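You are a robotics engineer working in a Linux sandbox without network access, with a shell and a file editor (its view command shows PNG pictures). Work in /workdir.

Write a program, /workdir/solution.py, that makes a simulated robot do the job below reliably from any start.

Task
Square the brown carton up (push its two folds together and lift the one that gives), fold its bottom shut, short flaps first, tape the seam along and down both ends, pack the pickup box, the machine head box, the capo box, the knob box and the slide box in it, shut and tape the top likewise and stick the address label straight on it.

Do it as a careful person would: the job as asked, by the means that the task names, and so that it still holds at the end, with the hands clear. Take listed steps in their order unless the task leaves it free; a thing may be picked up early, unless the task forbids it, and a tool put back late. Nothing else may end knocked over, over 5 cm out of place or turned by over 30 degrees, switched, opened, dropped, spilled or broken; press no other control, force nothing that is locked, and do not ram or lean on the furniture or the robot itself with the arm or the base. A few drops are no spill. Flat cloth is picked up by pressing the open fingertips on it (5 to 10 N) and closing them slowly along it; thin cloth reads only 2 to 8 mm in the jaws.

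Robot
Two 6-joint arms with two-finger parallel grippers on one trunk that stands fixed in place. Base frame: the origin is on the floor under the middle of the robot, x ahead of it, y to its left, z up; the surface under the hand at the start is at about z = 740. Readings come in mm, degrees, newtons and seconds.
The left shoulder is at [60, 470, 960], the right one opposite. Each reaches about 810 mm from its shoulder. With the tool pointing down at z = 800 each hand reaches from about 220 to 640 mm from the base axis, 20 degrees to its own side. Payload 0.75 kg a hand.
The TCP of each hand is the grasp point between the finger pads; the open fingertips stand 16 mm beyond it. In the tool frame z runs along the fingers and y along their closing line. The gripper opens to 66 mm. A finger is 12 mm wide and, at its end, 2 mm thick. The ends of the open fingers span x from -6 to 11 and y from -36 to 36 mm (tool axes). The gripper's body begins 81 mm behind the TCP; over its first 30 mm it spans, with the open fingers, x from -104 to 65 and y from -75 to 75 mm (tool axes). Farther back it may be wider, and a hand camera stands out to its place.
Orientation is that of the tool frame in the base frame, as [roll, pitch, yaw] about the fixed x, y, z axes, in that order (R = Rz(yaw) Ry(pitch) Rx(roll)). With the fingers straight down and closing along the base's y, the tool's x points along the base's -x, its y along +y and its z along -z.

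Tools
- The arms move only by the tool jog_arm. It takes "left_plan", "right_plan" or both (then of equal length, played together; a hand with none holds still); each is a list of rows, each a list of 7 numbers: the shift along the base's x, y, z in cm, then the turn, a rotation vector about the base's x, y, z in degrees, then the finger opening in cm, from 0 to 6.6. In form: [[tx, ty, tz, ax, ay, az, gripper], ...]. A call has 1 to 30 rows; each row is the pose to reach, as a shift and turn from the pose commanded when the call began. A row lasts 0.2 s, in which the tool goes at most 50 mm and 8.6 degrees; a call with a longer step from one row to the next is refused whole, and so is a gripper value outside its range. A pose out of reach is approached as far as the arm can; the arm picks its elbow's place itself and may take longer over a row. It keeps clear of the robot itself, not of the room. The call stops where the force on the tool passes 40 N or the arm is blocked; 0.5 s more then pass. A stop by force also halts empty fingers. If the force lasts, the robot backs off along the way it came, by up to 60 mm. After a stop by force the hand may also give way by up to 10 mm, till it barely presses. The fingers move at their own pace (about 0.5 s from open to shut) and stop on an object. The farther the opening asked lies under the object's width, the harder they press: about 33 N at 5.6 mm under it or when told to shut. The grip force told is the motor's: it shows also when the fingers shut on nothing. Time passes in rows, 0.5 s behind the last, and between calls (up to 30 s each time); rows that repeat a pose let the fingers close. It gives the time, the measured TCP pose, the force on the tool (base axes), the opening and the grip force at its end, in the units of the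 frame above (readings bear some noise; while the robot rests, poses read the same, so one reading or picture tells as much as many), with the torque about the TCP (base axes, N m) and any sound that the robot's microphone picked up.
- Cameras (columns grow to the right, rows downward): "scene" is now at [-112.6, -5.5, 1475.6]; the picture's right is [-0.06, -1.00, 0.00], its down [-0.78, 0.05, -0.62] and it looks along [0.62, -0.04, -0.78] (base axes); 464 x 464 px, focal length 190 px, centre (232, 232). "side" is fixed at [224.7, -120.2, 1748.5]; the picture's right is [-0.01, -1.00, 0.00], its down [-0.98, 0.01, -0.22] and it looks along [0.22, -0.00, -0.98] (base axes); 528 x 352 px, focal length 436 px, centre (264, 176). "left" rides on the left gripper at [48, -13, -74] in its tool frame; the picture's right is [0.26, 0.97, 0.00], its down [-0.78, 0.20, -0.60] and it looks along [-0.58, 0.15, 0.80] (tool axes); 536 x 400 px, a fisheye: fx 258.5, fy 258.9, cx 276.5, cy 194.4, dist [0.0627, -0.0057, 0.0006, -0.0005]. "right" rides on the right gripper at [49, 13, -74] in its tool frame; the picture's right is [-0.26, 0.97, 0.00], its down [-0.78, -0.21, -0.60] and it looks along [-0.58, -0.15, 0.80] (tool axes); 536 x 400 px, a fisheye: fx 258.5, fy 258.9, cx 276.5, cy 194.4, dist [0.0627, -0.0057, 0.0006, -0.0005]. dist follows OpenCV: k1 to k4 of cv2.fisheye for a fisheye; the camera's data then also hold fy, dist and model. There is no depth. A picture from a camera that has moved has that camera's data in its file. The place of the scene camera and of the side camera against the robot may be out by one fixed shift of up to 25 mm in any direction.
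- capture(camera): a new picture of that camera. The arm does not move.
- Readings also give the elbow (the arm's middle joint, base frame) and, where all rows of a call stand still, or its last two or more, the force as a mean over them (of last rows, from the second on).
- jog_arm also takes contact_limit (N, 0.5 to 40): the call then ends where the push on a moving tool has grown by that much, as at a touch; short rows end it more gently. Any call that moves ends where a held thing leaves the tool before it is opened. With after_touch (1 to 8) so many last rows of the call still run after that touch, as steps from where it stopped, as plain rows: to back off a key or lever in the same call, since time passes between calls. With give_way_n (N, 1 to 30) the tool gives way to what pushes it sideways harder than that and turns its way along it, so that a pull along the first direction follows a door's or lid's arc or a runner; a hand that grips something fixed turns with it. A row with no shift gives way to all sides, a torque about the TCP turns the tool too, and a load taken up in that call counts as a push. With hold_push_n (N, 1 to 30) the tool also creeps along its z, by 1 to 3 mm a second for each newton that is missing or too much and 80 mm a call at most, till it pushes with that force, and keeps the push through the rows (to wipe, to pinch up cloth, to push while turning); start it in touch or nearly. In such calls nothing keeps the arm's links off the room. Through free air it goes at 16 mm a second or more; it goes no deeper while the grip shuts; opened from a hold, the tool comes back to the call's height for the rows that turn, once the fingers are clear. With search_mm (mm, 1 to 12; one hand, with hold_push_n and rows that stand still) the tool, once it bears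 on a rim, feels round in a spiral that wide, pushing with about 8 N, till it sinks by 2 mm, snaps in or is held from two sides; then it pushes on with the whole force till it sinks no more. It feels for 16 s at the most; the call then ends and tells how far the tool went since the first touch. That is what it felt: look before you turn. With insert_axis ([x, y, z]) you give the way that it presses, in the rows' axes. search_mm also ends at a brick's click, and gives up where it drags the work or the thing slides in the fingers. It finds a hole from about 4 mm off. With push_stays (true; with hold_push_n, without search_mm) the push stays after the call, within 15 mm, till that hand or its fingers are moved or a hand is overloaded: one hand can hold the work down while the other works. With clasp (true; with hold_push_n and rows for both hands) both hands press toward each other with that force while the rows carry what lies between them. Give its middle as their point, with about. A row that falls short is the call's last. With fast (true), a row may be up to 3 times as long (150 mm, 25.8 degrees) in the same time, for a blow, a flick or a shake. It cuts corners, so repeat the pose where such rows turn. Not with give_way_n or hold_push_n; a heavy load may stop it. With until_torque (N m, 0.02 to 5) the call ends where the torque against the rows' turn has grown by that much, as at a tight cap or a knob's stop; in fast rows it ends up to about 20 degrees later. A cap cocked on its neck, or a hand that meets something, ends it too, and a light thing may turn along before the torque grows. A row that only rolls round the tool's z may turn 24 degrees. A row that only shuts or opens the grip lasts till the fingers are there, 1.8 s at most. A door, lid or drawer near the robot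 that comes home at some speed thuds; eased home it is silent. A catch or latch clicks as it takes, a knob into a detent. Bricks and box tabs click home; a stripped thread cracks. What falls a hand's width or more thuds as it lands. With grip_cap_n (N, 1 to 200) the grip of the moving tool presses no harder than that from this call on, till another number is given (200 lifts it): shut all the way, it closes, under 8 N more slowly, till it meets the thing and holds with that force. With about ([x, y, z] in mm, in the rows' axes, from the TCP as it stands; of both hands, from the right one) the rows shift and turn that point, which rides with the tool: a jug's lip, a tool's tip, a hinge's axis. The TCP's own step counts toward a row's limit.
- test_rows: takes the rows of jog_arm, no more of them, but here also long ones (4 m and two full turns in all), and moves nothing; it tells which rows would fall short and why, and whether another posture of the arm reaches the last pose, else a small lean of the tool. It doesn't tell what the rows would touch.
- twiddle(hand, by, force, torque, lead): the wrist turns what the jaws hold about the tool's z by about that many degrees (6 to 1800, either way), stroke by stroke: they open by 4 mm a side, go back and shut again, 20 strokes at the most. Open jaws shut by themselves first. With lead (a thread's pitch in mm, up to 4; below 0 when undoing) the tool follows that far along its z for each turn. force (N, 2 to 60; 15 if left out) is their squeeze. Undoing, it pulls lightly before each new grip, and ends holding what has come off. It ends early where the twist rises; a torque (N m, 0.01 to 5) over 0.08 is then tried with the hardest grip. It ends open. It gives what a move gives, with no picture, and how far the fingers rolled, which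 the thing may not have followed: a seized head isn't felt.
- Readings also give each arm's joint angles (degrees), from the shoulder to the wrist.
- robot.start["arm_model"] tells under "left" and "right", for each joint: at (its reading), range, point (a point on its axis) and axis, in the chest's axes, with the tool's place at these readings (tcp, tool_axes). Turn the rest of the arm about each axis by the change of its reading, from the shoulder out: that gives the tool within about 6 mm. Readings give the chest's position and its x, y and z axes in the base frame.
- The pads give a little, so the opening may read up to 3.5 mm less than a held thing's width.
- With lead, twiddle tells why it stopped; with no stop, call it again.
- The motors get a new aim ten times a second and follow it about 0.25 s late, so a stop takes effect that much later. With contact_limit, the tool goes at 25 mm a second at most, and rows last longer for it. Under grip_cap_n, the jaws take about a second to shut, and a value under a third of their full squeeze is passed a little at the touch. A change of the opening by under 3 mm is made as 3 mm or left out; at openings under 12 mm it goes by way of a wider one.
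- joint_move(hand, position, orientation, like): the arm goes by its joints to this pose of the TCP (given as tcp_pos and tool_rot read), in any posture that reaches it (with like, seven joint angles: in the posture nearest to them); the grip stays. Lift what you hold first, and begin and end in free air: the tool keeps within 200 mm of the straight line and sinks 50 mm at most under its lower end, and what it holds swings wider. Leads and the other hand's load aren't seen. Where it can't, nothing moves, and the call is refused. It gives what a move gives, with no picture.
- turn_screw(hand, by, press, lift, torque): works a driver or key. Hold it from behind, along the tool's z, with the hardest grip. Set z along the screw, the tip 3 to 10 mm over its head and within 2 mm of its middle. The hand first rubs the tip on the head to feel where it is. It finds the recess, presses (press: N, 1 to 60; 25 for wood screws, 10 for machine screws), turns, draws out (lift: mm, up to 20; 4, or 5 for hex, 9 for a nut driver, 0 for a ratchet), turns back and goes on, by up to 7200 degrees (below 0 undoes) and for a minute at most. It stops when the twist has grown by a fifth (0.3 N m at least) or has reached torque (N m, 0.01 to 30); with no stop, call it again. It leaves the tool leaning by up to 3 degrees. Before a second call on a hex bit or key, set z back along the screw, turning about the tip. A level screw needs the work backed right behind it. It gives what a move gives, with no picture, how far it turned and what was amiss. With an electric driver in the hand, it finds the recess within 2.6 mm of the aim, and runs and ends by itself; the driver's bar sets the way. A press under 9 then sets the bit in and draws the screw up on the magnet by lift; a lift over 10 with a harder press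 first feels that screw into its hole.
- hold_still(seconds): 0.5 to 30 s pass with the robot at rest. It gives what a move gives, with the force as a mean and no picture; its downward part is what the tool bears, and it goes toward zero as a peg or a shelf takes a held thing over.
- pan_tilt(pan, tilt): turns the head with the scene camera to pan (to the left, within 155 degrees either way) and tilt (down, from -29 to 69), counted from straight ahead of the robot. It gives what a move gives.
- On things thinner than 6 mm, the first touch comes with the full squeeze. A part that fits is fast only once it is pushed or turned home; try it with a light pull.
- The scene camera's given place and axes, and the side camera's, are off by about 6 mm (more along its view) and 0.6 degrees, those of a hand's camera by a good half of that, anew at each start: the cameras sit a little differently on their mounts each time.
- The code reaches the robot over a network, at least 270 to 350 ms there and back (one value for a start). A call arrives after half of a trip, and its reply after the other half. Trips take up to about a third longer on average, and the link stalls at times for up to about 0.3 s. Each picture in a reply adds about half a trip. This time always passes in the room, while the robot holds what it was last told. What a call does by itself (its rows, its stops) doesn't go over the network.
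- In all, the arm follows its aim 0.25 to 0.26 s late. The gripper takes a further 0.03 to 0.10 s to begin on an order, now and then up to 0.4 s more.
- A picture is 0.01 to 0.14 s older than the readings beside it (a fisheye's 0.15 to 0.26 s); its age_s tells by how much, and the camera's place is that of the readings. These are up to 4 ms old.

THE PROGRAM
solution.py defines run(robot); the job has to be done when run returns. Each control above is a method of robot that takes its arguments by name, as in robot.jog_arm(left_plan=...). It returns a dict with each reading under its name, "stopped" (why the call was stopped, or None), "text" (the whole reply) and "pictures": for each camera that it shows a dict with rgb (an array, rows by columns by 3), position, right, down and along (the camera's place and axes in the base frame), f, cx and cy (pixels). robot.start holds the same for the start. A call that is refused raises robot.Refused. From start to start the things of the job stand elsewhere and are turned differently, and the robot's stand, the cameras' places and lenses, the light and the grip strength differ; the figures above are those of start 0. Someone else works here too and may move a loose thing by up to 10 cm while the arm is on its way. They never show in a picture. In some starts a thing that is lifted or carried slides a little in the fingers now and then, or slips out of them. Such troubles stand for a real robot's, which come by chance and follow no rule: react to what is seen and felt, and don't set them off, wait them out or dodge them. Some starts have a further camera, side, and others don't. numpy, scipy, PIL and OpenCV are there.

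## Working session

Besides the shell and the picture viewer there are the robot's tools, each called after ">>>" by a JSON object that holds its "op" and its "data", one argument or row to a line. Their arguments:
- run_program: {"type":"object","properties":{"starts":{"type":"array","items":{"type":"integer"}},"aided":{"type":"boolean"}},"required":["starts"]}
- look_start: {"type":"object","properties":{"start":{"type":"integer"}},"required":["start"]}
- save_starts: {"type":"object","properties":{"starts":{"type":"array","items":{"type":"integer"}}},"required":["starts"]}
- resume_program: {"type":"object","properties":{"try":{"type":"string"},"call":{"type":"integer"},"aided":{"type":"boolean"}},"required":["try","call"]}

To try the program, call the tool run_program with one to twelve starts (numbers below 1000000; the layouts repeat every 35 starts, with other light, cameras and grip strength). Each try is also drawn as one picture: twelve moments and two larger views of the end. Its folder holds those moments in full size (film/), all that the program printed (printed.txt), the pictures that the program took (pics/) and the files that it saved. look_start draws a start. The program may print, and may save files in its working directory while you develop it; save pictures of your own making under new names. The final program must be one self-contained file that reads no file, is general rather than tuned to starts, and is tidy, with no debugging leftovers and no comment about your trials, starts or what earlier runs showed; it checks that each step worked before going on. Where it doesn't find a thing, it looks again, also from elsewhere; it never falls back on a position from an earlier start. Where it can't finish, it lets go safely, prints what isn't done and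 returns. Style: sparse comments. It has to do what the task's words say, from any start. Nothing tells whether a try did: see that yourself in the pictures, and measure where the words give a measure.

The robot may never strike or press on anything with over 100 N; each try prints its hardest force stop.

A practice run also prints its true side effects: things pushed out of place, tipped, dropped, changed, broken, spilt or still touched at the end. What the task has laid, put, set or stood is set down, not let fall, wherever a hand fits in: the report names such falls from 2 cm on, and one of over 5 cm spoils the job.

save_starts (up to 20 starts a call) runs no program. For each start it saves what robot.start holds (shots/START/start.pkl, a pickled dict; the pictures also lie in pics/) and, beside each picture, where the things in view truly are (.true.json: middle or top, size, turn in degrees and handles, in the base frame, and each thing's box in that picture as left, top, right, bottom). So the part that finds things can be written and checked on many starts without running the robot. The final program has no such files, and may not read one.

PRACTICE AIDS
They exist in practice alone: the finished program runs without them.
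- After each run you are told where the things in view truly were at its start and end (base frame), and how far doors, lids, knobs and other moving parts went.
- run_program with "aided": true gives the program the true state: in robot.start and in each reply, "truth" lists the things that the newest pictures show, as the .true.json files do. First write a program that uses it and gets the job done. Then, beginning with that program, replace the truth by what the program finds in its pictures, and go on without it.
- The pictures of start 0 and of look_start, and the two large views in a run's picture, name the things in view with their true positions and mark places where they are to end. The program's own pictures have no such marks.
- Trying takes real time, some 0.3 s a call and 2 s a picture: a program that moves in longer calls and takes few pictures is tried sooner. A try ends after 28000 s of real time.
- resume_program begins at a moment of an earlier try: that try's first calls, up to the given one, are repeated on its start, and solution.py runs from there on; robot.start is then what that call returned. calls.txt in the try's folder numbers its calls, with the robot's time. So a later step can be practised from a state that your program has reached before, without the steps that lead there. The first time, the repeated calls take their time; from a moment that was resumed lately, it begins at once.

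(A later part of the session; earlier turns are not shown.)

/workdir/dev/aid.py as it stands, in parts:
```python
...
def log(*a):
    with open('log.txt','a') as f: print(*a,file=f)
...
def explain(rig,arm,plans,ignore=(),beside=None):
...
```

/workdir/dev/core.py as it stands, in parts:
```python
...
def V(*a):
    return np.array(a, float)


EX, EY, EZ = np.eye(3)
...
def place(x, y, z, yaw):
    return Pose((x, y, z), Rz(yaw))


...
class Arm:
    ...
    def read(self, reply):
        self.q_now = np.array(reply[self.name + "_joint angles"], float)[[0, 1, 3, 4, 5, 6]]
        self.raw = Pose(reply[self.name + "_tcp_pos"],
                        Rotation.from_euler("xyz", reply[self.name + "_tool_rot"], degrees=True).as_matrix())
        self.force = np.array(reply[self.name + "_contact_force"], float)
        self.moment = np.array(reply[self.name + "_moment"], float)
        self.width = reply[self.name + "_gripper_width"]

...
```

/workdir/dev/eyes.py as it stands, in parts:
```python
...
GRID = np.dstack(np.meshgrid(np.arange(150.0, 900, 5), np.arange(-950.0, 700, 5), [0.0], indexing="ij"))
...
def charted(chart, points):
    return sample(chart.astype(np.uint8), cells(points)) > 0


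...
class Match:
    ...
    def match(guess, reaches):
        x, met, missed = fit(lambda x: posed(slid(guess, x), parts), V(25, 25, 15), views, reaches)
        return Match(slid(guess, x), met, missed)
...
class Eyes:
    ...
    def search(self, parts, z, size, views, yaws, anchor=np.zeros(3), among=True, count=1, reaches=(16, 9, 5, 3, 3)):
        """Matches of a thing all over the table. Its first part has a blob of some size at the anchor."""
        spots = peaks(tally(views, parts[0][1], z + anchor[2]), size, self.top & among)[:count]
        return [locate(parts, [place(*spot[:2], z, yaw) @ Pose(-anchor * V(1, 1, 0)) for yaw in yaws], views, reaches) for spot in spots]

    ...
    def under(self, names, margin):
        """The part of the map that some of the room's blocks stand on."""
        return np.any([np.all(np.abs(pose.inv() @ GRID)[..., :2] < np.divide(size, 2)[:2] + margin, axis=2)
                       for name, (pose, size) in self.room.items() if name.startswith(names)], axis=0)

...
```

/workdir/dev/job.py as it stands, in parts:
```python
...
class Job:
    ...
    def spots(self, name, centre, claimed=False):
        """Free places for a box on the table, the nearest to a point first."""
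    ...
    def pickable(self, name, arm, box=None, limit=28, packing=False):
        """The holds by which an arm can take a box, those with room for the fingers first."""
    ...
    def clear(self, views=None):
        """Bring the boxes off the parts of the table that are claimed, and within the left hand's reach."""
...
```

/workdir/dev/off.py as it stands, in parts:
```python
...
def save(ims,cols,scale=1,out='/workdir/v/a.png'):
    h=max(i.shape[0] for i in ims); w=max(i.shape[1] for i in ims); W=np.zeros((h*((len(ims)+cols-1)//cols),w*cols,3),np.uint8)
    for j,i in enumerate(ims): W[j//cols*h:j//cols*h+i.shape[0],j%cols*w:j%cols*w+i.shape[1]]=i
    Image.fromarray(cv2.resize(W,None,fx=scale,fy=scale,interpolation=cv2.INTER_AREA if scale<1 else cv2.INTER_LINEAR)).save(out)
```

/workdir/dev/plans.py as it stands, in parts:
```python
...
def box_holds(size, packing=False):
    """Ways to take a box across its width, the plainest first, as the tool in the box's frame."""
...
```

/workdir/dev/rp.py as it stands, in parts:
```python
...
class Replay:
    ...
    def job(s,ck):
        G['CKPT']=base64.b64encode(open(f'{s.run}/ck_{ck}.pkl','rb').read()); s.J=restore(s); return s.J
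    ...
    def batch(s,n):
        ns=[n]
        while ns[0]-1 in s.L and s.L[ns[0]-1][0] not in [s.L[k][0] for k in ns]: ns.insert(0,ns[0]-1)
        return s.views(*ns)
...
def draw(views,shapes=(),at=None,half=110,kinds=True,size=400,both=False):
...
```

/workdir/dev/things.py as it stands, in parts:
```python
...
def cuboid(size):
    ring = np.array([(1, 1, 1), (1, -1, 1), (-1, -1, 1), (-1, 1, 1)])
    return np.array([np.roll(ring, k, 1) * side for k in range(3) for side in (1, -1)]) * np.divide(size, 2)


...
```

```bash
cd /workdir; grep -E "see pickup" runs/098_start31/log.txt | sed 's/  */ /g' | cut -c1-110 | awk '{print}' | head -40; cd dev; cat > /tmp/a.py <<'E'
exec(open('/workdir/dev/rp.py').read())
R=Replay('098_start30'); J=R.job(1)
views=R.batch(81); print([v.name for v in views],{k:(b.p,round(b.yaw)) for k,b in J.eyes.boxes.items()})
print({k:(t['centre']) for k,t in R.T.items() if 'centre' in t and 'carton' not in k})
b=place(375,265,759,150)
draw(views,[b@cuboid((88,52,38))],at=b.p,half=200,kinds=False,size=500)
E
python3 /tmp/a.py 2>&1 | tail
```

```text
 see pickup box #61 58/3 [314. 103.4 759. ] 139 err[0. 0.4 0. ] 0.3 [88. 52. 38.]
 see pickup box #66 98/1 [314. 103.8 759. ] 139 err[-0. 0.8 0. ] 0.4 [88. 52. 38.]
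 see pickup box #73 96/0 [313.8 103.9 759. ] 140 err[-0.2 0.9 0. ] 0.5 [88. 52. 38.]
 see pickup box #82 70/14 [360.9 262.1 829.8] 90 err[-1.1 1.1 -0.2] -0.3 [2.6 0.4]
 see pickup box #91 104/39 [359.5 265.6 759. ] 90 err[-0.5 0.6 0. ] -0.2 [88. 52. 38.]
 see pickup box #121 56/19 [359.4 267. 759. ] 90 err[0.4 2. 0. ] -0.3 [88. 52. 38.]
 see pickup box #151 65/57 [360.3 266. 759. ] 89 err[1.3 1. 0. ] -0.8 [88. 52. 38.]
 see pickup box #164 78/62 [359.7 264.5 759. ] 89 err[ 0.7 -0.5 0. ] -0.7 [88. 52. 38.]
 see pickup box #201 45/26 [361. 260.6 759. ] 88 err[ 2. -4.4 0. ] -2.1 [88. 52. 38.]
 see pickup box #216 87/56 [359.3 264.5 759. ] 88 err[ 0.3 -0.5 0. ] -1.5 [88. 52. 38.]
 see pickup box #230 19/15 [362.1 263.5 759. ] 88 err[ 3.1 -1.5 0. ] -2.4 [88. 52. 38.]
 see pickup box #244 78/64 [359.6 263.6 759. ] 89 err[ 0.6 -1.4 0. ] -0.7 [88. 52. 38.]
 see pickup box #244 78/64 [359.6 263.6 759. ] 89 err[ 0.6 -1.4 0. ] -0.7 [88. 52. 38.]
 see pickup box #248 30/22 [361.6 263.4 759. ] 87 err[ 2.6 -1.6 0. ] -2.7 [88. 52. 38.]
 see pickup box #264 82/48 [360.7 263.5 759. ] 90 err[ 1.7 -1.5 0. ] -0.5 [88. 52. 38.]
 see pickup box #297 6/23 [358.2 262. 759. ] 96 err[-0.8 -3. 0. ] 5.6 [88. 52. 38.]
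 see pickup box #314 72/58 [360.6 263.6 759. ] 90 err[ 1.6 -1.4 0. ] -0.2 [88. 52. 38.]
 see pickup box #314 35/13 [556.3 220.5 766. ] 90 err[197.3 -44.5 7. ] -0.3 [88. 38. 52.]
 see pickup box #318 27/13 [564.5 221.3 766. ] 95 err[205.5 -43.7 7. ] 5.3 [88. 38. 52.]
 see pickup box #328 31/20 [550.8 211.1 766. ] 91 err[191.8 -53.9 7. ] 0.6 [88. 38. 52.]
 see pickup box #341 85/30 [360.4 266.4 759. ] 91 err[1.4 1.4 0. ] 0.5 [88. 52. 38.]
 see pickup box #345 25/18 [360.5 263.9 759. ] 89 err[ 1.5 -1.1 0. ] -1.1 [88. 52. 38.]
 see pickup box #359 75/54 [360.1 263.4 759. ] 90 err[ 1.1 -1.6 0. ] 0.1 [88. 52. 38.]
 see pickup box #372 26/19 [361.1 264.3 759. ] 89 err[ 2.1 -0.7 0. ] -1.0 [88. 52. 38.]
 see pickup box #388 78/56 [360.6 263.1 759. ] 89 err[ 1.6 -1.9 0. ] -1.2 [88. 52. 38.]
 see pickup box #400 26/16 [361.8 263.5 759. ] 88 err[ 2.8 -1.5 0. ] -2.3 [88. 52. 38.]
 see pickup box #416 79/48 [360. 263.4 759. ] 91 err[ 1. -1.6 0. ] 1.0 [88. 52. 38.]
 see pickup box #428 27/18 [361.2 264.3 759. ] 89 err[ 2.2 -0.7 0. ] -1.2 [88. 52. 38.]
 see pickup box #444 76/57 [360.2 263.1 759. ] 89 err[ 1.2 -1.9 0. ] -0.8 [88. 52. 38.]
 see pickup box #463 26/15 [361.7 263.6 759. ] 87 err[ 2.7 -1.4 0. ] -3.1 [88. 52. 38.]
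 see pickup box #479 71/60 [360.3 263.3 759. ] 89 err[ 1.3 -1.7 0. ] -0.8 [88. 52. 38.]
 see pickup box #479 34/15 [556.7 219.9 766. ] 87 err[197.7 -45.1 7. ] -2.9 [88. 38. 52.]
 see pickup box #483 28/12 [564.1 210.9 766. ] 91 err[205.1 -54.1 7. ] 1.3 [88. 38. 52.]
 see pickup box #494 32/24 [550.1 210.7 766. ] 91 err[191.1 -54.3 7. ] 0.5 [88. 38. 52.]
 see pickup box #507 88/32 [360.6 266.4 759. ] 89 err[1.6 1.4 0. ] -0.5 [88. 52. 38.]
 see pickup box #526 30/17 [361.1 265.2 759. ] 88 err[2.1 0.2 0. ] -1.7 [88. 52. 38.]
 see pickup box #542 74/53 [360.8 263.5 759. ] 89 err[ 1.8 -1.5 0. ] -0.6 [88. 52. 38.]
 see pickup box #554 25/16 [361.1 264. 759. ] 88 err[ 2.1 -1. 0. ] -2.2 [88. 52. 38.]
 see pickup box #570 75/56 [360.7 263. 759. ] 89 err[ 1.7 -2. 0. ] -1.5 [88. 52. 38.]
 see pickup box #574 27/18 [361.8 263.5 759. ] 87 err[ 2.8 -1.5 0. ] -2.9 [88. 52. 38.]
['scene', 'side', 'left'] {'pickup box': (array([303.2,  83.7, 759. ]), 94), 'machine head box': (array([311.7, 174.9, 756. ]), 5), 'capo box': (array([298.2, -28.8, 753. ]), 129), 'knob box': (array([489.5, 219.3, 754. ]), 65), 'slide box': (array([ 545.3, -176.7,  756. ]), 95)}
{'pickup box': [378.0, 262.0, 831.0], 'machine head box': [314.0, 172.0, 756.0], 'capo box': [300.0, -32.0, 753.0], 'knob box': [492.0, 216.0, 754.0], 'slide box': [548.0, -181.0, 756.0], 'address label': [446.0, 59.0, 815.0], 'label feeder': [470.0, 49.0, 777.0], 'bass neck': [568.0, 618.0, 752.0], 'machine head': [354.0, 638.0, 765.0]}
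```

View /workdir/v/a.png

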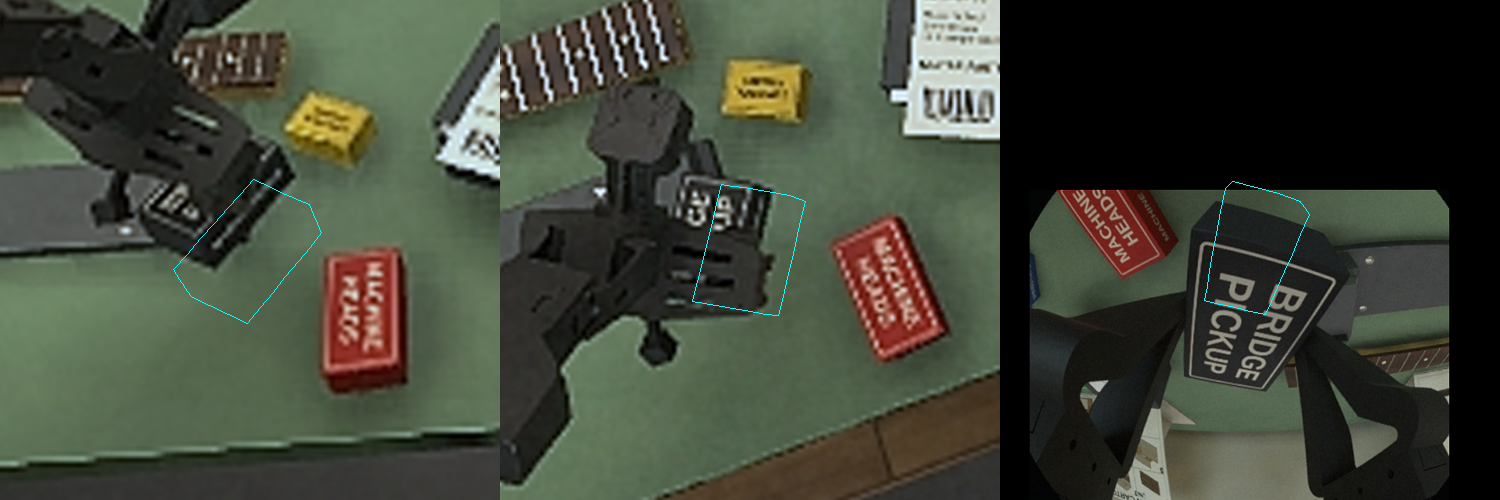

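```bash
cd /workdir/dev; sed -n '/def survey/,/def search(/p;/def map_clutter/,/def put_gun/p' eyes.py; cat > /tmp/a.py <<'E'
exec(open('/workdir/dev/rp.py').read())
R=Replay('098_start30'); J=R.job(1)
ns=[n for n in R.L if n<=50 and R.L[n][0]=='left']; print(ns)
views=R.views(max(n for n in R.L if n<=50 and R.L[n][0]=='scene'),*ns[:3])
b=place(375,265,759,150)
draw(views,[b@cuboid((88,52,38))],at=b.p+V(0,40,0),half=260,both=True)
P=J.room.clutter.data; m=(np.abs(P[:,0]-380)<70)&(np.abs(P[:,1]-330)<80)
for y in range(260,400,15): print(y,[int(P[m&(np.abs(P[:,1]-y)<8)&(np.abs(P[:,0]-x)<8)][:,2].max(initial=740)-740) for x in range(320,450,15)], [int(charted(J.eyes.free,V(x,y,0)[None,None])[0,0]) for x in range(320,450,15)])
E
python3 /tmp/a.py 2>&1 | tail -12
```

```text
    def survey(self):
        """Find the things, the errors of the arms and cameras, and the free room."""
        self.room.update(low=(Pose((500, 0, 760)), (600, 2000, 200)), tall=(Pose((850, 0, 870)), (440, 2000, 280)))
        self.stand_back()
        for _ in range(3):
            views = self.see()
            self.find_table(views[:len(self.fixed)])
            flat = best(self.search(FLAT, TABLE, 260, views[:len(self.fixed)], range(-120, 60, 30), reaches=(12, 8, 5, 3))).thing
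            for arm in self.rig.arms:
                far = V(470, 170, TABLE) if arm.side > 0 else V(520, -560, TABLE)
                near, between, last = (flat.p + (far - flat.p) * share for share in (0.1, 0.5, 0.9))
                views += self.tour(arm, [near, between if arm.side > 0 else (flat.p + V(450, 100, TABLE)) / 2, last])
                self.stand_back(arm)
            if self.take_stock(views, flat):
                del self.room["low"], self.room["tall"]
                return
        raise Trouble("not all things of the job are to be seen")

    def tour(self, arm, targets):
        """Pictures from a hand in many postures."""
        low, high = (V(200, -40, 990), V(500, 380, 1130)) if arm.side > 0 else (V(200, -620, 990), V(520, -60, 1130))
        other, dice, views = self.rig.other(arm), self.rig.dice, []
        for _ in range(400):
            eye, target = dice.uniform(low, high), targets[len(views) % len(targets)]
            if len(views) < 9 and np.linalg.norm(eye - target) < 480:
                pose = self.facing(arm, eye, target, 100 * len(views) + dice.uniform(-40, 40))
                cost, _, path = self.rig.choose(arm, [[[pose]]], (), other.balls(other.q))
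                if cost < 8:
                    self.rig.travel(arm, path[0], 66)
                    views += self.see(arm.name)
        return views

    def find_table(self, views):
        bare = ndimage.binary_opening(tally(views, votes([BARE], ()), TABLE) > 0.3, iterations=2)
        patches = ndimage.label(bare)[0]
        large = bare & (np.bincount(patches.ravel())[patches] > 300)
        if not large.any():
            raise Trouble("the table isn't to be seen")
        self.top = patch(GRID[large])

    def search(self, parts, z, size, views, yaws, anchor=np.zeros(3), among=True, count=1, reaches=(16, 9, 5, 3, 3)):
    def map_clutter(self, views):
        """All that isn't seen to be empty, and is none of the job's things, is to be kept off."""
        top = ndimage.binary_erosion(self.top, iterations=3)
        self.free = top & (empty(views, GRID + EZ * TABLE) | self.under(("carton", "gun", "feeder", *BOXES), 24))
        solid, points = ndimage.binary_opening(top & ~self.free)[::2, ::2], [np.zeros((1, 3))]
        for height in range(5, 280, 10):
            level = GRID[::2, ::2] + EZ * (TABLE + height)
            solid = solid & ~empty(views, level)
            points.append(level[ndimage.binary_opening(solid, np.ones((2, 2)))])
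        self.room.clutter = cKDTree(np.vstack(points))

    def under(self, names, margin):
        """The part of the map that some of the room's blocks stand on."""
        return np.any([np.all(np.abs(pose.inv() @ GRID)[..., :2] < np.divide(size, 2)[:2] + margin, axis=2)
                       for name, (pose, size) in self.room.items() if name.startswith(names)], axis=0)

    def besides(self, *names):
        region = ndimage.binary_erosion(self.top, iterations=3) if self.free is None else ndimage.binary_dilation(self.free, iterations=4)
        return region & ~self.under(names, 5)

    # -- the gun and the label

    def put_gun(self, gun):
[29, 26, 24, 22, 20, 18, 13, 11, 8, 5]
260 [0, 0, 0, 0, 0, 0, 0, 0, 0] [1, 1, 1, 1, 1, 1, 1, 1, 1]
275 [0, 0, 0, 0, 0, 0, 0, 0, 0] [1, 1, 1, 1, 1, 1, 1, 1, 1]
290 [0, 0, 0, 0, 0, 65, 65, 65, 65] [1, 1, 1, 1, 1, 1, 0, 0, 0]
305 [0, 0, 0, 0, 0, 65, 105, 105, 65] [1, 1, 1, 1, 1, 1, 0, 0, 0]
320 [0, 0, 0, 0, 0, 5, 95, 95, 65] [1, 1, 1, 1, 1, 1, 0, 0, 0]
335 [0, 0, 0, 0, 0, 85, 85, 75, 65] [1, 1, 1, 1, 1, 1, 0, 0, 0]
350 [0, 0, 0, 0, 0, 85, 85, 75, 45] [1, 1, 1, 1, 1, 1, 0, 0, 0]
365 [0, 0, 0, 0, 0, 85, 85, 75, 45] [1, 1, 1, 1, 1, 1, 0, 0, 0]
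380 [0, 0, 0, 0, 0, 85, 85, 75, 55] [1, 1, 1, 1, 1, 0, 0, 0, 0]
395 [0, 0, 0, 0, 0, 85, 85, 75, 55] [1, 1, 1, 1, 1, 1, 0, 0, 0]
```

View /workdir/v/a.png

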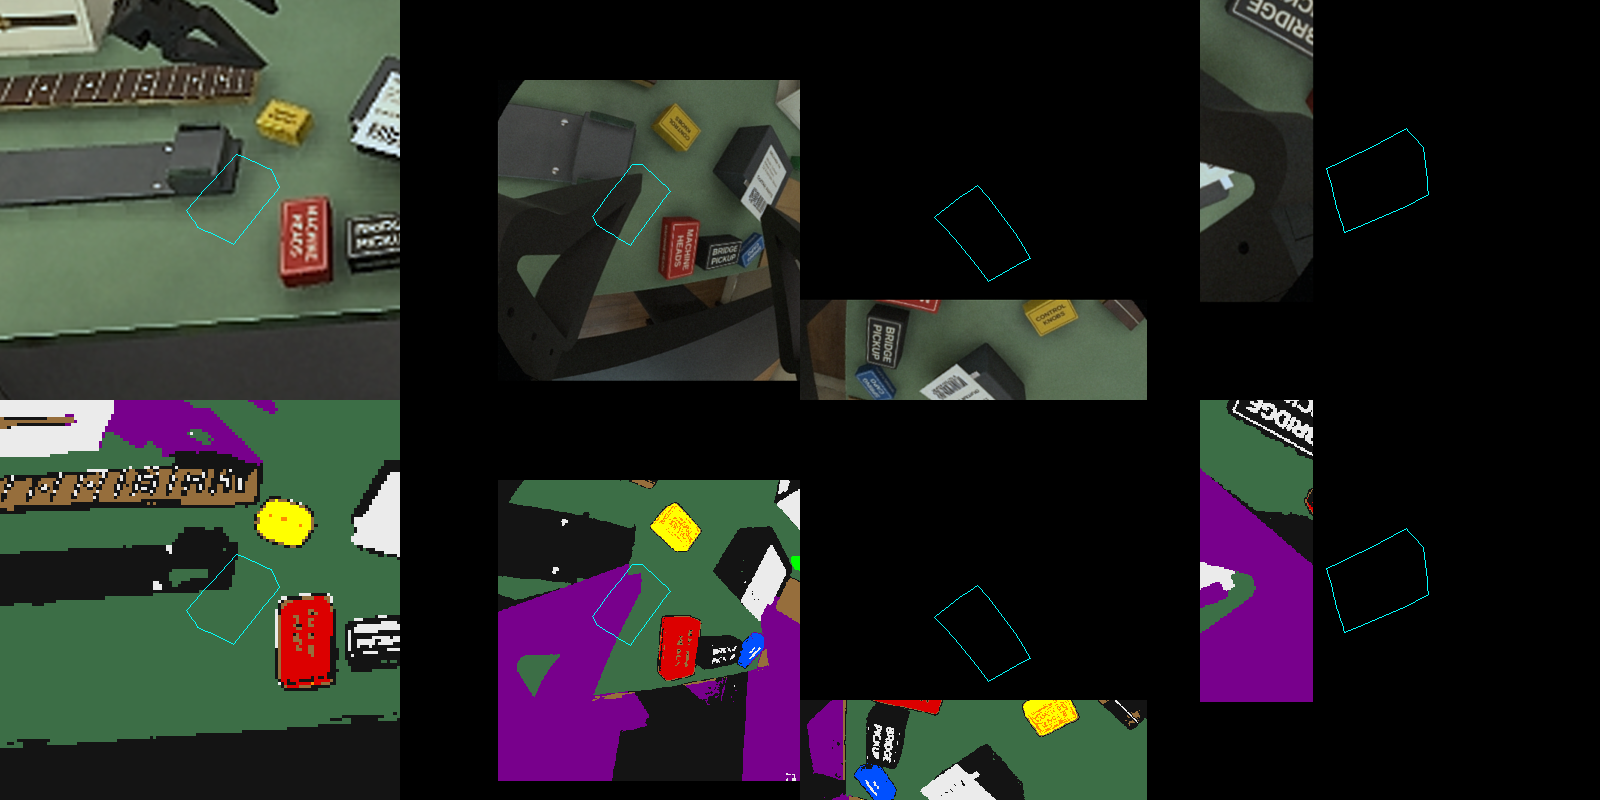

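```bash
cd /workdir/dev; cat > /tmp/a.py <<'E'
exec(open('/workdir/dev/rp.py').read())
R=Replay('098_start31'); J=R.job(2)
views=R.batch(314); print([v.name for v in views])
b=place(360,264,759,90)
draw(views,[b@cuboid((88,52,38))],at=b.p,half=110,both=True)
E
python3 /tmp/a.py 2>&1 | tail -12; cd ..; awk '/===== 9/,0' runs/098_start28/log.txt | grep -vE "begin aim|alt|see (machine|capo|knob|slide)" | sed 's/ (the readings.*//; s/ | C.*//; s/  */ /g' | cut -c1-130 | head -20;  grep -vE "begin aim|alt" runs/098_start33/log.txt | sed 's/ (the readings.*//; s/ | C.*//; s/  */ /g' | cut -c1-130 | tail -22
```

```text
['scene', 'side', 'left', 'right']
===== 9 pack the boxes t 1130.9 call 562
 see pickup box #566 29/4 [375.1 221.2 759. ] 150 err[ 6.1 -3.8 0. ] 0.3 [88. 52. 38.]
rake pickup box left -55 True 0
begin rake left 4.3 [0] 1 [ 63. 8.2 133.6 104.8 -31.9 -65.3]
 see pickup box #571 62/1 [375.4 220.8 759. ] 150 err[ 6.4 -4.2 0. ] -0.2 [88. 52. 38.]
begin rake left 3.0 [3] 24 [ 62.9 8.2 133.6 104.7 -31.9 -65.3]
raking #576 l e[ 0.8 -1.1 2. ] F[-2.9 0.5 3. ] w0 
 see pickup box #581 60/4 [384.5 239. 759. ] 123 err[ 6.5 -5. 0. ] -0.3 [88. 52. 38.]
rake pickup box left -30 False 0
begin rake left 19.1 [0] 1 [ 51.5 5.8 141.9 82.1 -29.6 -49.2]
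 see pickup box #585 34/11 [383.6 239.8 759. ] 121 err[ 5.6 -4.2 0. ] -1.8 [88. 52. 38.]
begin rake left 19.7 [7] 24 [ 51.4 5.6 142.1 81.8 -29.5 -49.1]
raking #590 l e[3.6 2.7 5.7] F[-3. -0.4 10.5] w0 
 see pickup box #595 47/7 [383.9 238.5 759. ] 123 err[ 5.9 -5.5 0. ] -0.1 [88. 52. 38.]
rake pickup box left -30 False 0
begin rake left 19.2 [0] 1 [ 51.7 5.7 141.9 82.1 -29.6 -49.2]
 see pickup box #599 36/11 [384.1 240. 759. ] 121 err[ 6.1 -4. 0. ] -1.8 [88. 52. 38.]
begin rake left 19.7 [7] 24 [ 51.3 5.7 142. 81.9 -29.5 -49.1]
raking #606 l e[6. 2.9 7.6] F[-2.2 -0.3 12.5] w0 
 see pickup box #611 46/13 [383.8 239. 759. ] 123 err[ 5.8 -5. 0. ] 0.3 [88. 52. 38.]
 see slide box #638 83/8 [599.2 92. 756. ] 86 err[-1.8 -1. 0. ] 1.1 [72. 32. 32.]
 see knob box #638 20/0 [316.4 340.5 754. ] 92 err[-0.6 0.5 0. ] 1.9 [56. 40. 28.]
 see capo box #638 25/0 [478.2 296. 753. ] 91 err[-2.8 0. 0. ] 0.7 [78. 42. 26.]
 see machine head box #638 28/1 [391.9 291.4 756. ] 119 err[-2.1 -0.6 0. ] -0.9 [96. 52. 32.]
 see pickup box #638 30/5 [344.1 211. 759. ] 20 err[-0.9 -0. 0. ] 0.7 [88. 52. 38.]
in the way ['slide box'] [('slide box', array([599.2, 92. , 756. ]), 86)]
rake slide box left 0 False 0
begin rake left 13.4 [0] 1 [ 42. 45.3 74. -62.2 32.7 77.5]
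 see slide box #642 51/8 [599.5 91.6 756. ] 86 err[-1.5 -1.4 0. ] 1.2 [72. 32. 32.]
begin rake left 14.1 [11] 24 [ 42. 45.4 73.8 -62.1 32.8 77.3]
raking #653 l e[ 4.9 2.8 17.4] F[-3.2 -3. 10.8] w0 | btf=0 fbf=0 ftf=0 lbf=0 ltf=0 lw=2 
 see slide box #658 88/4 [599.6 91.7 756. ] 86 err[-1.4 -1.3 0. ] 0.9 [72. 32. 32.]
 see knob box #658 21/0 [316.7 340.3 754. ] 92 err[-0.3 0.3 0. ] 1.8 [56. 40. 28.]
 see capo box #658 24/1 [478. 295.5 753. ] 91 err[-3. -0.5 0. ] 0.9 [78. 42. 26.]
 see machine head box #658 28/0 [392.1 291.7 756. ] 119 err[-1.9 -0.3 0. ] -1.0 [96. 52. 32.]
 see pickup box #658 31/6 [343.9 210.8 759. ] 19 err[-1.1 -0.2 0. ] 0.2 [88. 52. 38.]
in the way ['slide box'] [('slide box', array([599.6, 91.7, 756. ]), 86)]
rake slide box left 0 False 0
begin rake left 13.5 [0] 1 [ 42. 45.4 73.7 -62.1 32.8 77.3]
 see slide box #662 56/3 [600. 91.6 756. ] 86 err[-1. -1.4 0. ] 0.7 [72. 32. 32.]
begin rake left 14.5 [11] 24 [ 42. 45.5 73.6 -62. 32.8 77.1]
raking #672 l e[ 1.7 5.5 13.6] F[-2.7 -3.2 9. ] w0 | btf=0 fbf=0 ftf=0 lbf=0 ltf=0 lw=2 
```

View /workdir/v/a.png

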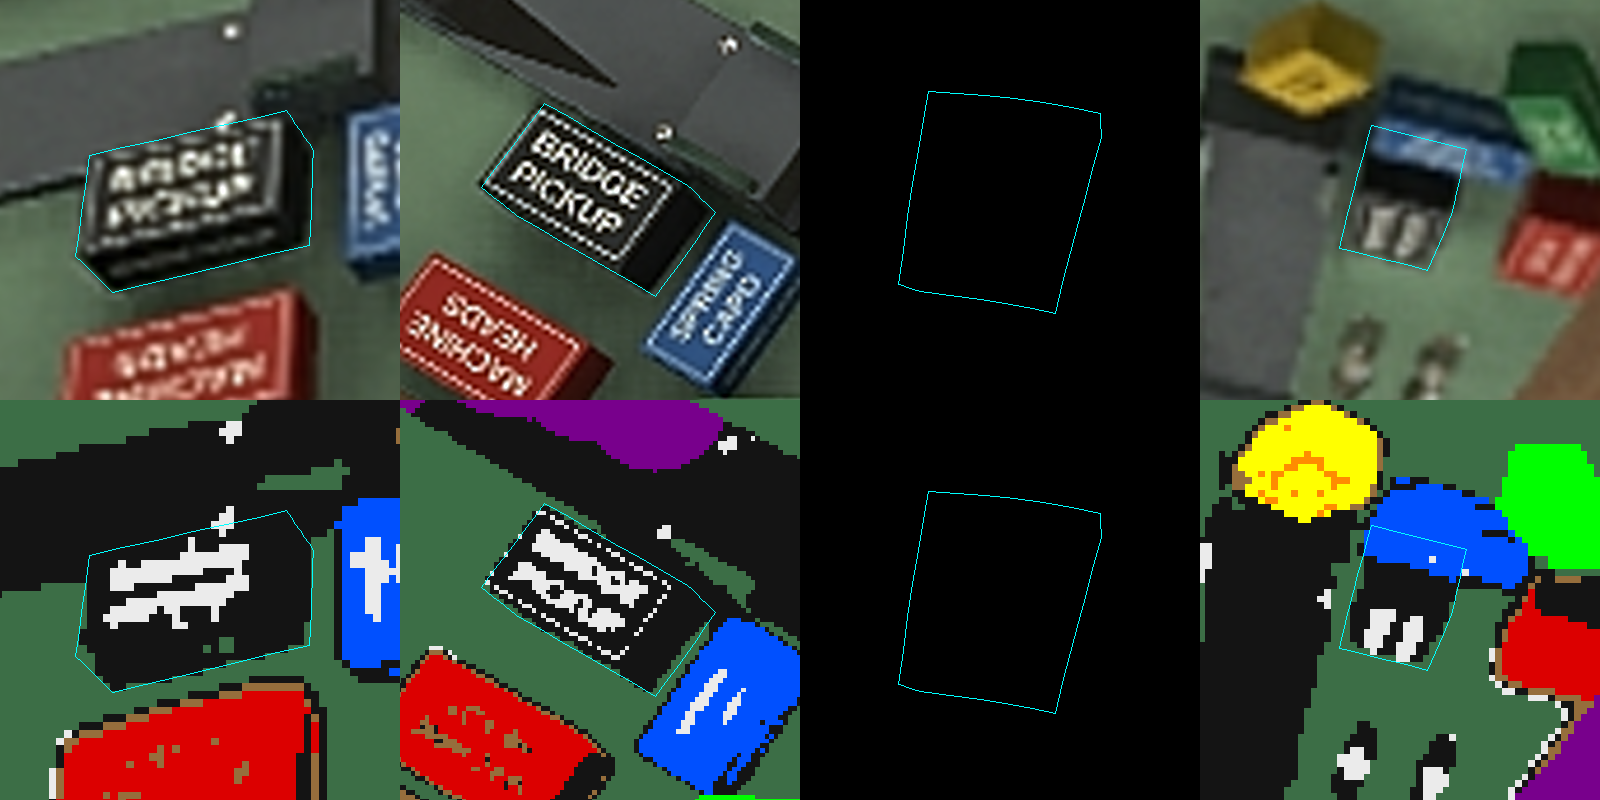

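```bash
cd /workdir/dev; sed -n '/^def rake_plans/,/^def gun_plans/p' plans.py | head -24; python3 - <<'E'
import glob,re,numpy as np
for d in sorted(glob.glob('/workdir/runs/0[89]*/log.txt')):
    L=open(d).read().split('\n'); out=[]
    for i,l in enumerate(L):
        m=re.match(r'rake (.* box) (\w+) (\S+) (\w+) (\d)',l)
        if m:
            P=[(j,np.array(re.search(r'\[(.*?)\]',L[j]).group(1).split(),float)) for j in range(i,min(i+16,len(L))) if L[j].startswith(' see '+m.group(1))]
            k=next((j for j in range(i,min(i+8,len(L))) if L[j].startswith('raking')),None)
            after=[p for j,p in P if k and j>k]
            if after: out.append(f"{m.group(2)[0]}{m.group(3)}{m.group(4)[0]}:{np.linalg.norm(after[0]-P[0][1]):.0f}")
    if out: print(d[14:25],' '.join(out[:9]))
E
cat > /tmp/a.py <<'E'
exec(open('/workdir/dev/rp.py').read())
R=Replay('098_start28'); J=R.job(9); rig=J.rig
print({k:(b.p,round(b.yaw)) for k,b in J.eyes.boxes.items()})
n='pickup box'; J.claims.clear()
print('left holds',len(list(J.pickable(n,J.left))),'right',len(list(J.pickable(n,J.right))))
S=list(islice(J.spots(n,V(295,5)),400)); print(len(S),[(s.p[:2],round(s.yaw)) for s in S[:8]])
for s in S[:60]:
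    if s.p[1]<90:
        t=[s@h for h in box_holds(J.eyes.sizes[n],True)]
        print(s.p[:2],round(s.yaw),len(list(J.pickable(n,J.right,s,24,True))),explain(rig,J.right,[[[x+EZ*85,x]] for x in t],('table',n))[:60],'|',len(list(J.pickable(n,J.left,s,22))))
E
python3 /tmp/a.py 2>&1 | head -24 | cut -c1-330
```

```text
def rake_plans(arm, box, size, hook, out):
    """Shut fingers draw a far box against a direction: by the far edge of one end, which also turns it, or by its top."""
    x, y, _ = box.R.T @ out

    def plan(end, head, lean):
        R = pointing(heading(box.p - arm.shoulder) + head, lean)
        point = box @ V(end * (size[0] / 2 - (11 if hook else 18)), np.sign(y) * (size[1] / 2 if hook else 4 * abs(y)), size[2] / 2)
        at = lambda ahead, z: tip(point + out * ahead + EZ * z, R)
        first, depth = (24, -8) if hook else (4, -5)
        return [[at(first, 75), at(first, 20)], [at(first, depth)], [at(first - 68, depth)], [at(first - 62, 70)]]
    ends = [end for end in (-np.sign(x), np.sign(x)) if end * x < 0.3]
    return [plan(end, head, lean) for end in ends for lean in (42, 47, 51, 35, 29, 23) for head in (0, 12, -12, 30)
            if abs(y) > 0.5 or not hook]


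def over(tool, height, tilt):
    """A pose above another; a tilt on the way keeps the wrist from passing through its straight."""
    return tool.turned(unit(np.cross(EZ, tool.R[:, 2])) * tilt * height / 150, tool.p) + EZ * height


def hoists(gun):
    """The gun tips head down as it rises, its head just over the table, so that its weight can't turn it in the fingers.
    A swing about the head keeps the wrist from passing through its straight."""
    head = V(152, -50, -29)
{'pickup box': (array([374.8, 221.4, 759. ]), 151), 'machine head box': (array([500.7, 220.6, 756. ]), 95), 'capo box': (array([344.6, 324.8, 753. ]), 60), 'knob box': (array([416.3, 289.6, 754. ]), 101), 'slide box': (array([547.2, 174.6, 756. ]), 46)}
left holds 21 right 0
400 [(array([330.,  40.]), 90), (array([330.,  40.]), -90), (array([330.,  55.]), 90), (array([330.,  55.]), -90), (array([345.,  55.]), 90), (array([345.,  55.]), -90), (array([330.,  70.]), 90), (array([330.,  70.]), -90)]
[330.  40.] 90 0 q2-5 carton-43 carton-61 carton-74 far | 16
[330.  40.] -90 0 q2-5 carton-43 carton-61 carton-74 far | 16
[330.  55.] 90 0 carton-31 carton-49 carton-62 far | 23
[330.  55.] -90 0 carton-31 carton-49 carton-62 far | 23
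[345.  55.] 90 0 carton-40 carton-58 carton-71 far | 12
[345.  55.] -90 0 carton-40 carton-58 carton-71 far | 12
[330.  70.] 90 0 carton-19 carton-37 carton-50 far | 25
[330.  70.] -90 0 carton-19 carton-37 carton-50 far | 25
[345.  70.] 90 0 carton-46 carton-59 far | 21
[345.  70.] -90 0 carton-46 carton-59 far | 21
[330.  85.] 90 0 carton-25 carton-38 far | 28
[330.  85.] -90 0 carton-25 carton-38 far | 28
[345.  85.] 90 0 carton-34 carton-47 far | 25
[345.  85.] -90 0 carton-34 carton-47 far | 25
```

```bash
cd /workdir/dev; python3 - <<'E'
import glob,re,numpy as np
for d in sorted(glob.glob('/workdir/runs/0[89]*/log.txt')):
    L=[l.strip() for l in open(d)]; out=[]
    for i,l in enumerate(L):
        m=re.match(r'rake (.* box) (\w+) (\S+) (\w+) (\d)',l)
        if m:
            P=[(j,np.array(re.search(r'\[(.*?)\]',L[j]).group(1).split(),float)) for j in range(i,min(i+16,len(L))) if L[j].startswith('see '+m.group(1))]
            k=next((j for j in range(i,min(i+8,len(L))) if L[j].startswith('raking')),None)
            after=[p for j,p in P if k and j>k]
            if after: out.append(f"{m.group(2)[0]}{m.group(3)}{m.group(4)[0]}:{np.linalg.norm(after[0]-P[0][1]):.0f}")
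    if out: print(d[14:25],' '.join(out[:9]))
E
cat > /tmp/a.py <<'E'
exec(open('/workdir/dev/rp.py').read())
ims=[]
for name,ck in (('098_start28',9),('098_start33',1)):
    R=Replay(name); J=R.job(ck)
    im=np.zeros(GRID.shape[:2]+(3,),np.uint8); im[J.eyes.top]=(60,60,60); im[J.eyes.free]=(60,130,70)
    for n in J.room:
        if n not in('table','stand','mast'): im[J.eyes.under((n,),0)]=(200,150,50)
    im=im[:120,110:290][::-1,::-1]; im=cv2.resize(im,None,fx=4,fy=4,interpolation=cv2.INTER_NEAREST)
    for x in range(200,750,100): im[int((745-x)*.8),::4]=255
    for y in range(-300,500,100): im[::4,int((495-y)*.8)]=255 if y else (255,0,0)
    pic=np.array(Image.open(sorted(glob.glob(R.run+'/pics/*scene.png'))[1]).convert('RGB').resize((480,480)))
    ims.append(np.hstack([im,pic]))
Image.fromarray(np.vstack(ims)).save('/workdir/v/a.png')
E
python3 /tmp/a.py 2>&1 | head -24 | cut -c1-330
```

```text
082_start0/ r0T:51
082_start13 r0T:63
082_start2/ l0F:64
082_start8/ l30T:52 l30T:47
089_start10 r0T:66
089_start12 l0T:45
089_start15 r0T:63
089_start7/ r0T:66
089_start9/ r0T:56
097_start18 r0T:64 l-30T:21
098_start18 r0T:68
098_start28 l0F:64 l0F:66 l-55T:20 l-30F:1 l-30F:1 l-30F:1 l-30F:1 l-30F:0 l-30F:1
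098_start31 r0T:52 l30T:17 l30T:14
098_start32 r0F:2 r0F:1 r0F:2 r0F:1 r0F:2 r0F:3 l30T:44
098_start33 l0F:0 l0F:0 l0F:1 l0F:1 l0F:0 l0F:1 l0F:0 l0F:0 l0F:0
```

View /workdir/v/a.png

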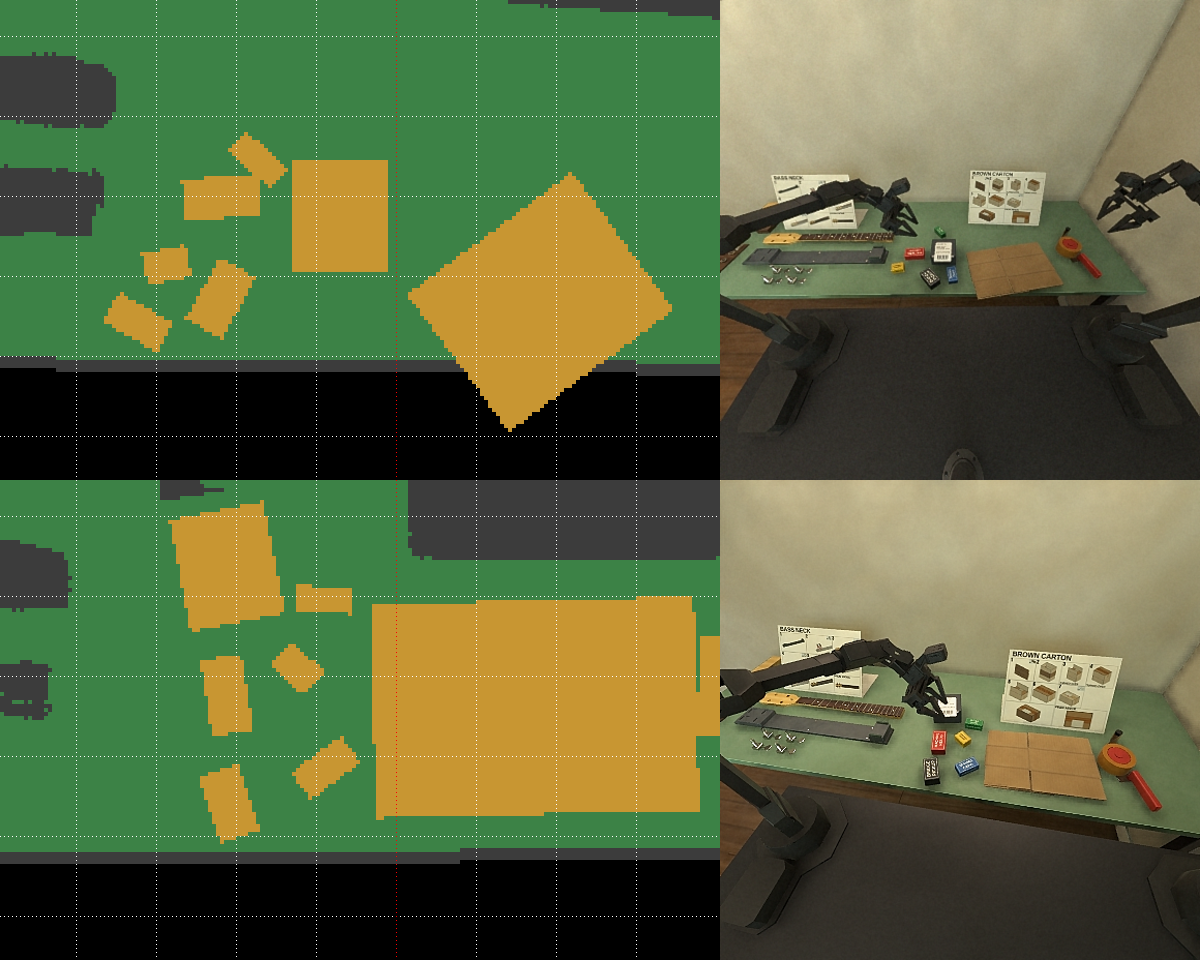

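```bash
cd /workdir; ls; wc -l dev/*.py | tail -30; ls runs | tail -12
```

```text
__pycache__
dev
pics
runs
shots
solution.py
start0
v
    18 dev/mont.py
    17 dev/moved.py
    12 dev/off.py
    17 dev/ortho.py
    18 dev/pic.py
   268 dev/plans.py
    47 dev/rp.py
   162 dev/sight.py
    52 dev/stub.py
     4 dev/t1.py
     4 dev/t2.py
    12 dev/t3.py
    12 dev/t4.py
     5 dev/t5.py
    29 dev/t6.py
    93 dev/things.py
    15 dev/tidy.py
    10 dev/v1.py
    48 dev/v2.py
    17 dev/v3.py
    21 dev/v4.py
    14 dev/v5.py
    12 dev/v6.py
    21 dev/v7.py
     6 dev/v8.py
    10 dev/v9.py
     4 dev/x1.py
    18 dev/x2.py
     1 dev/x3.py
  4045 total
097_start21
097_start23
097_start25
097_start30
098_start16
098_start18
098_start27
098_start28
098_start30
098_start31
098_start32
098_start33
```

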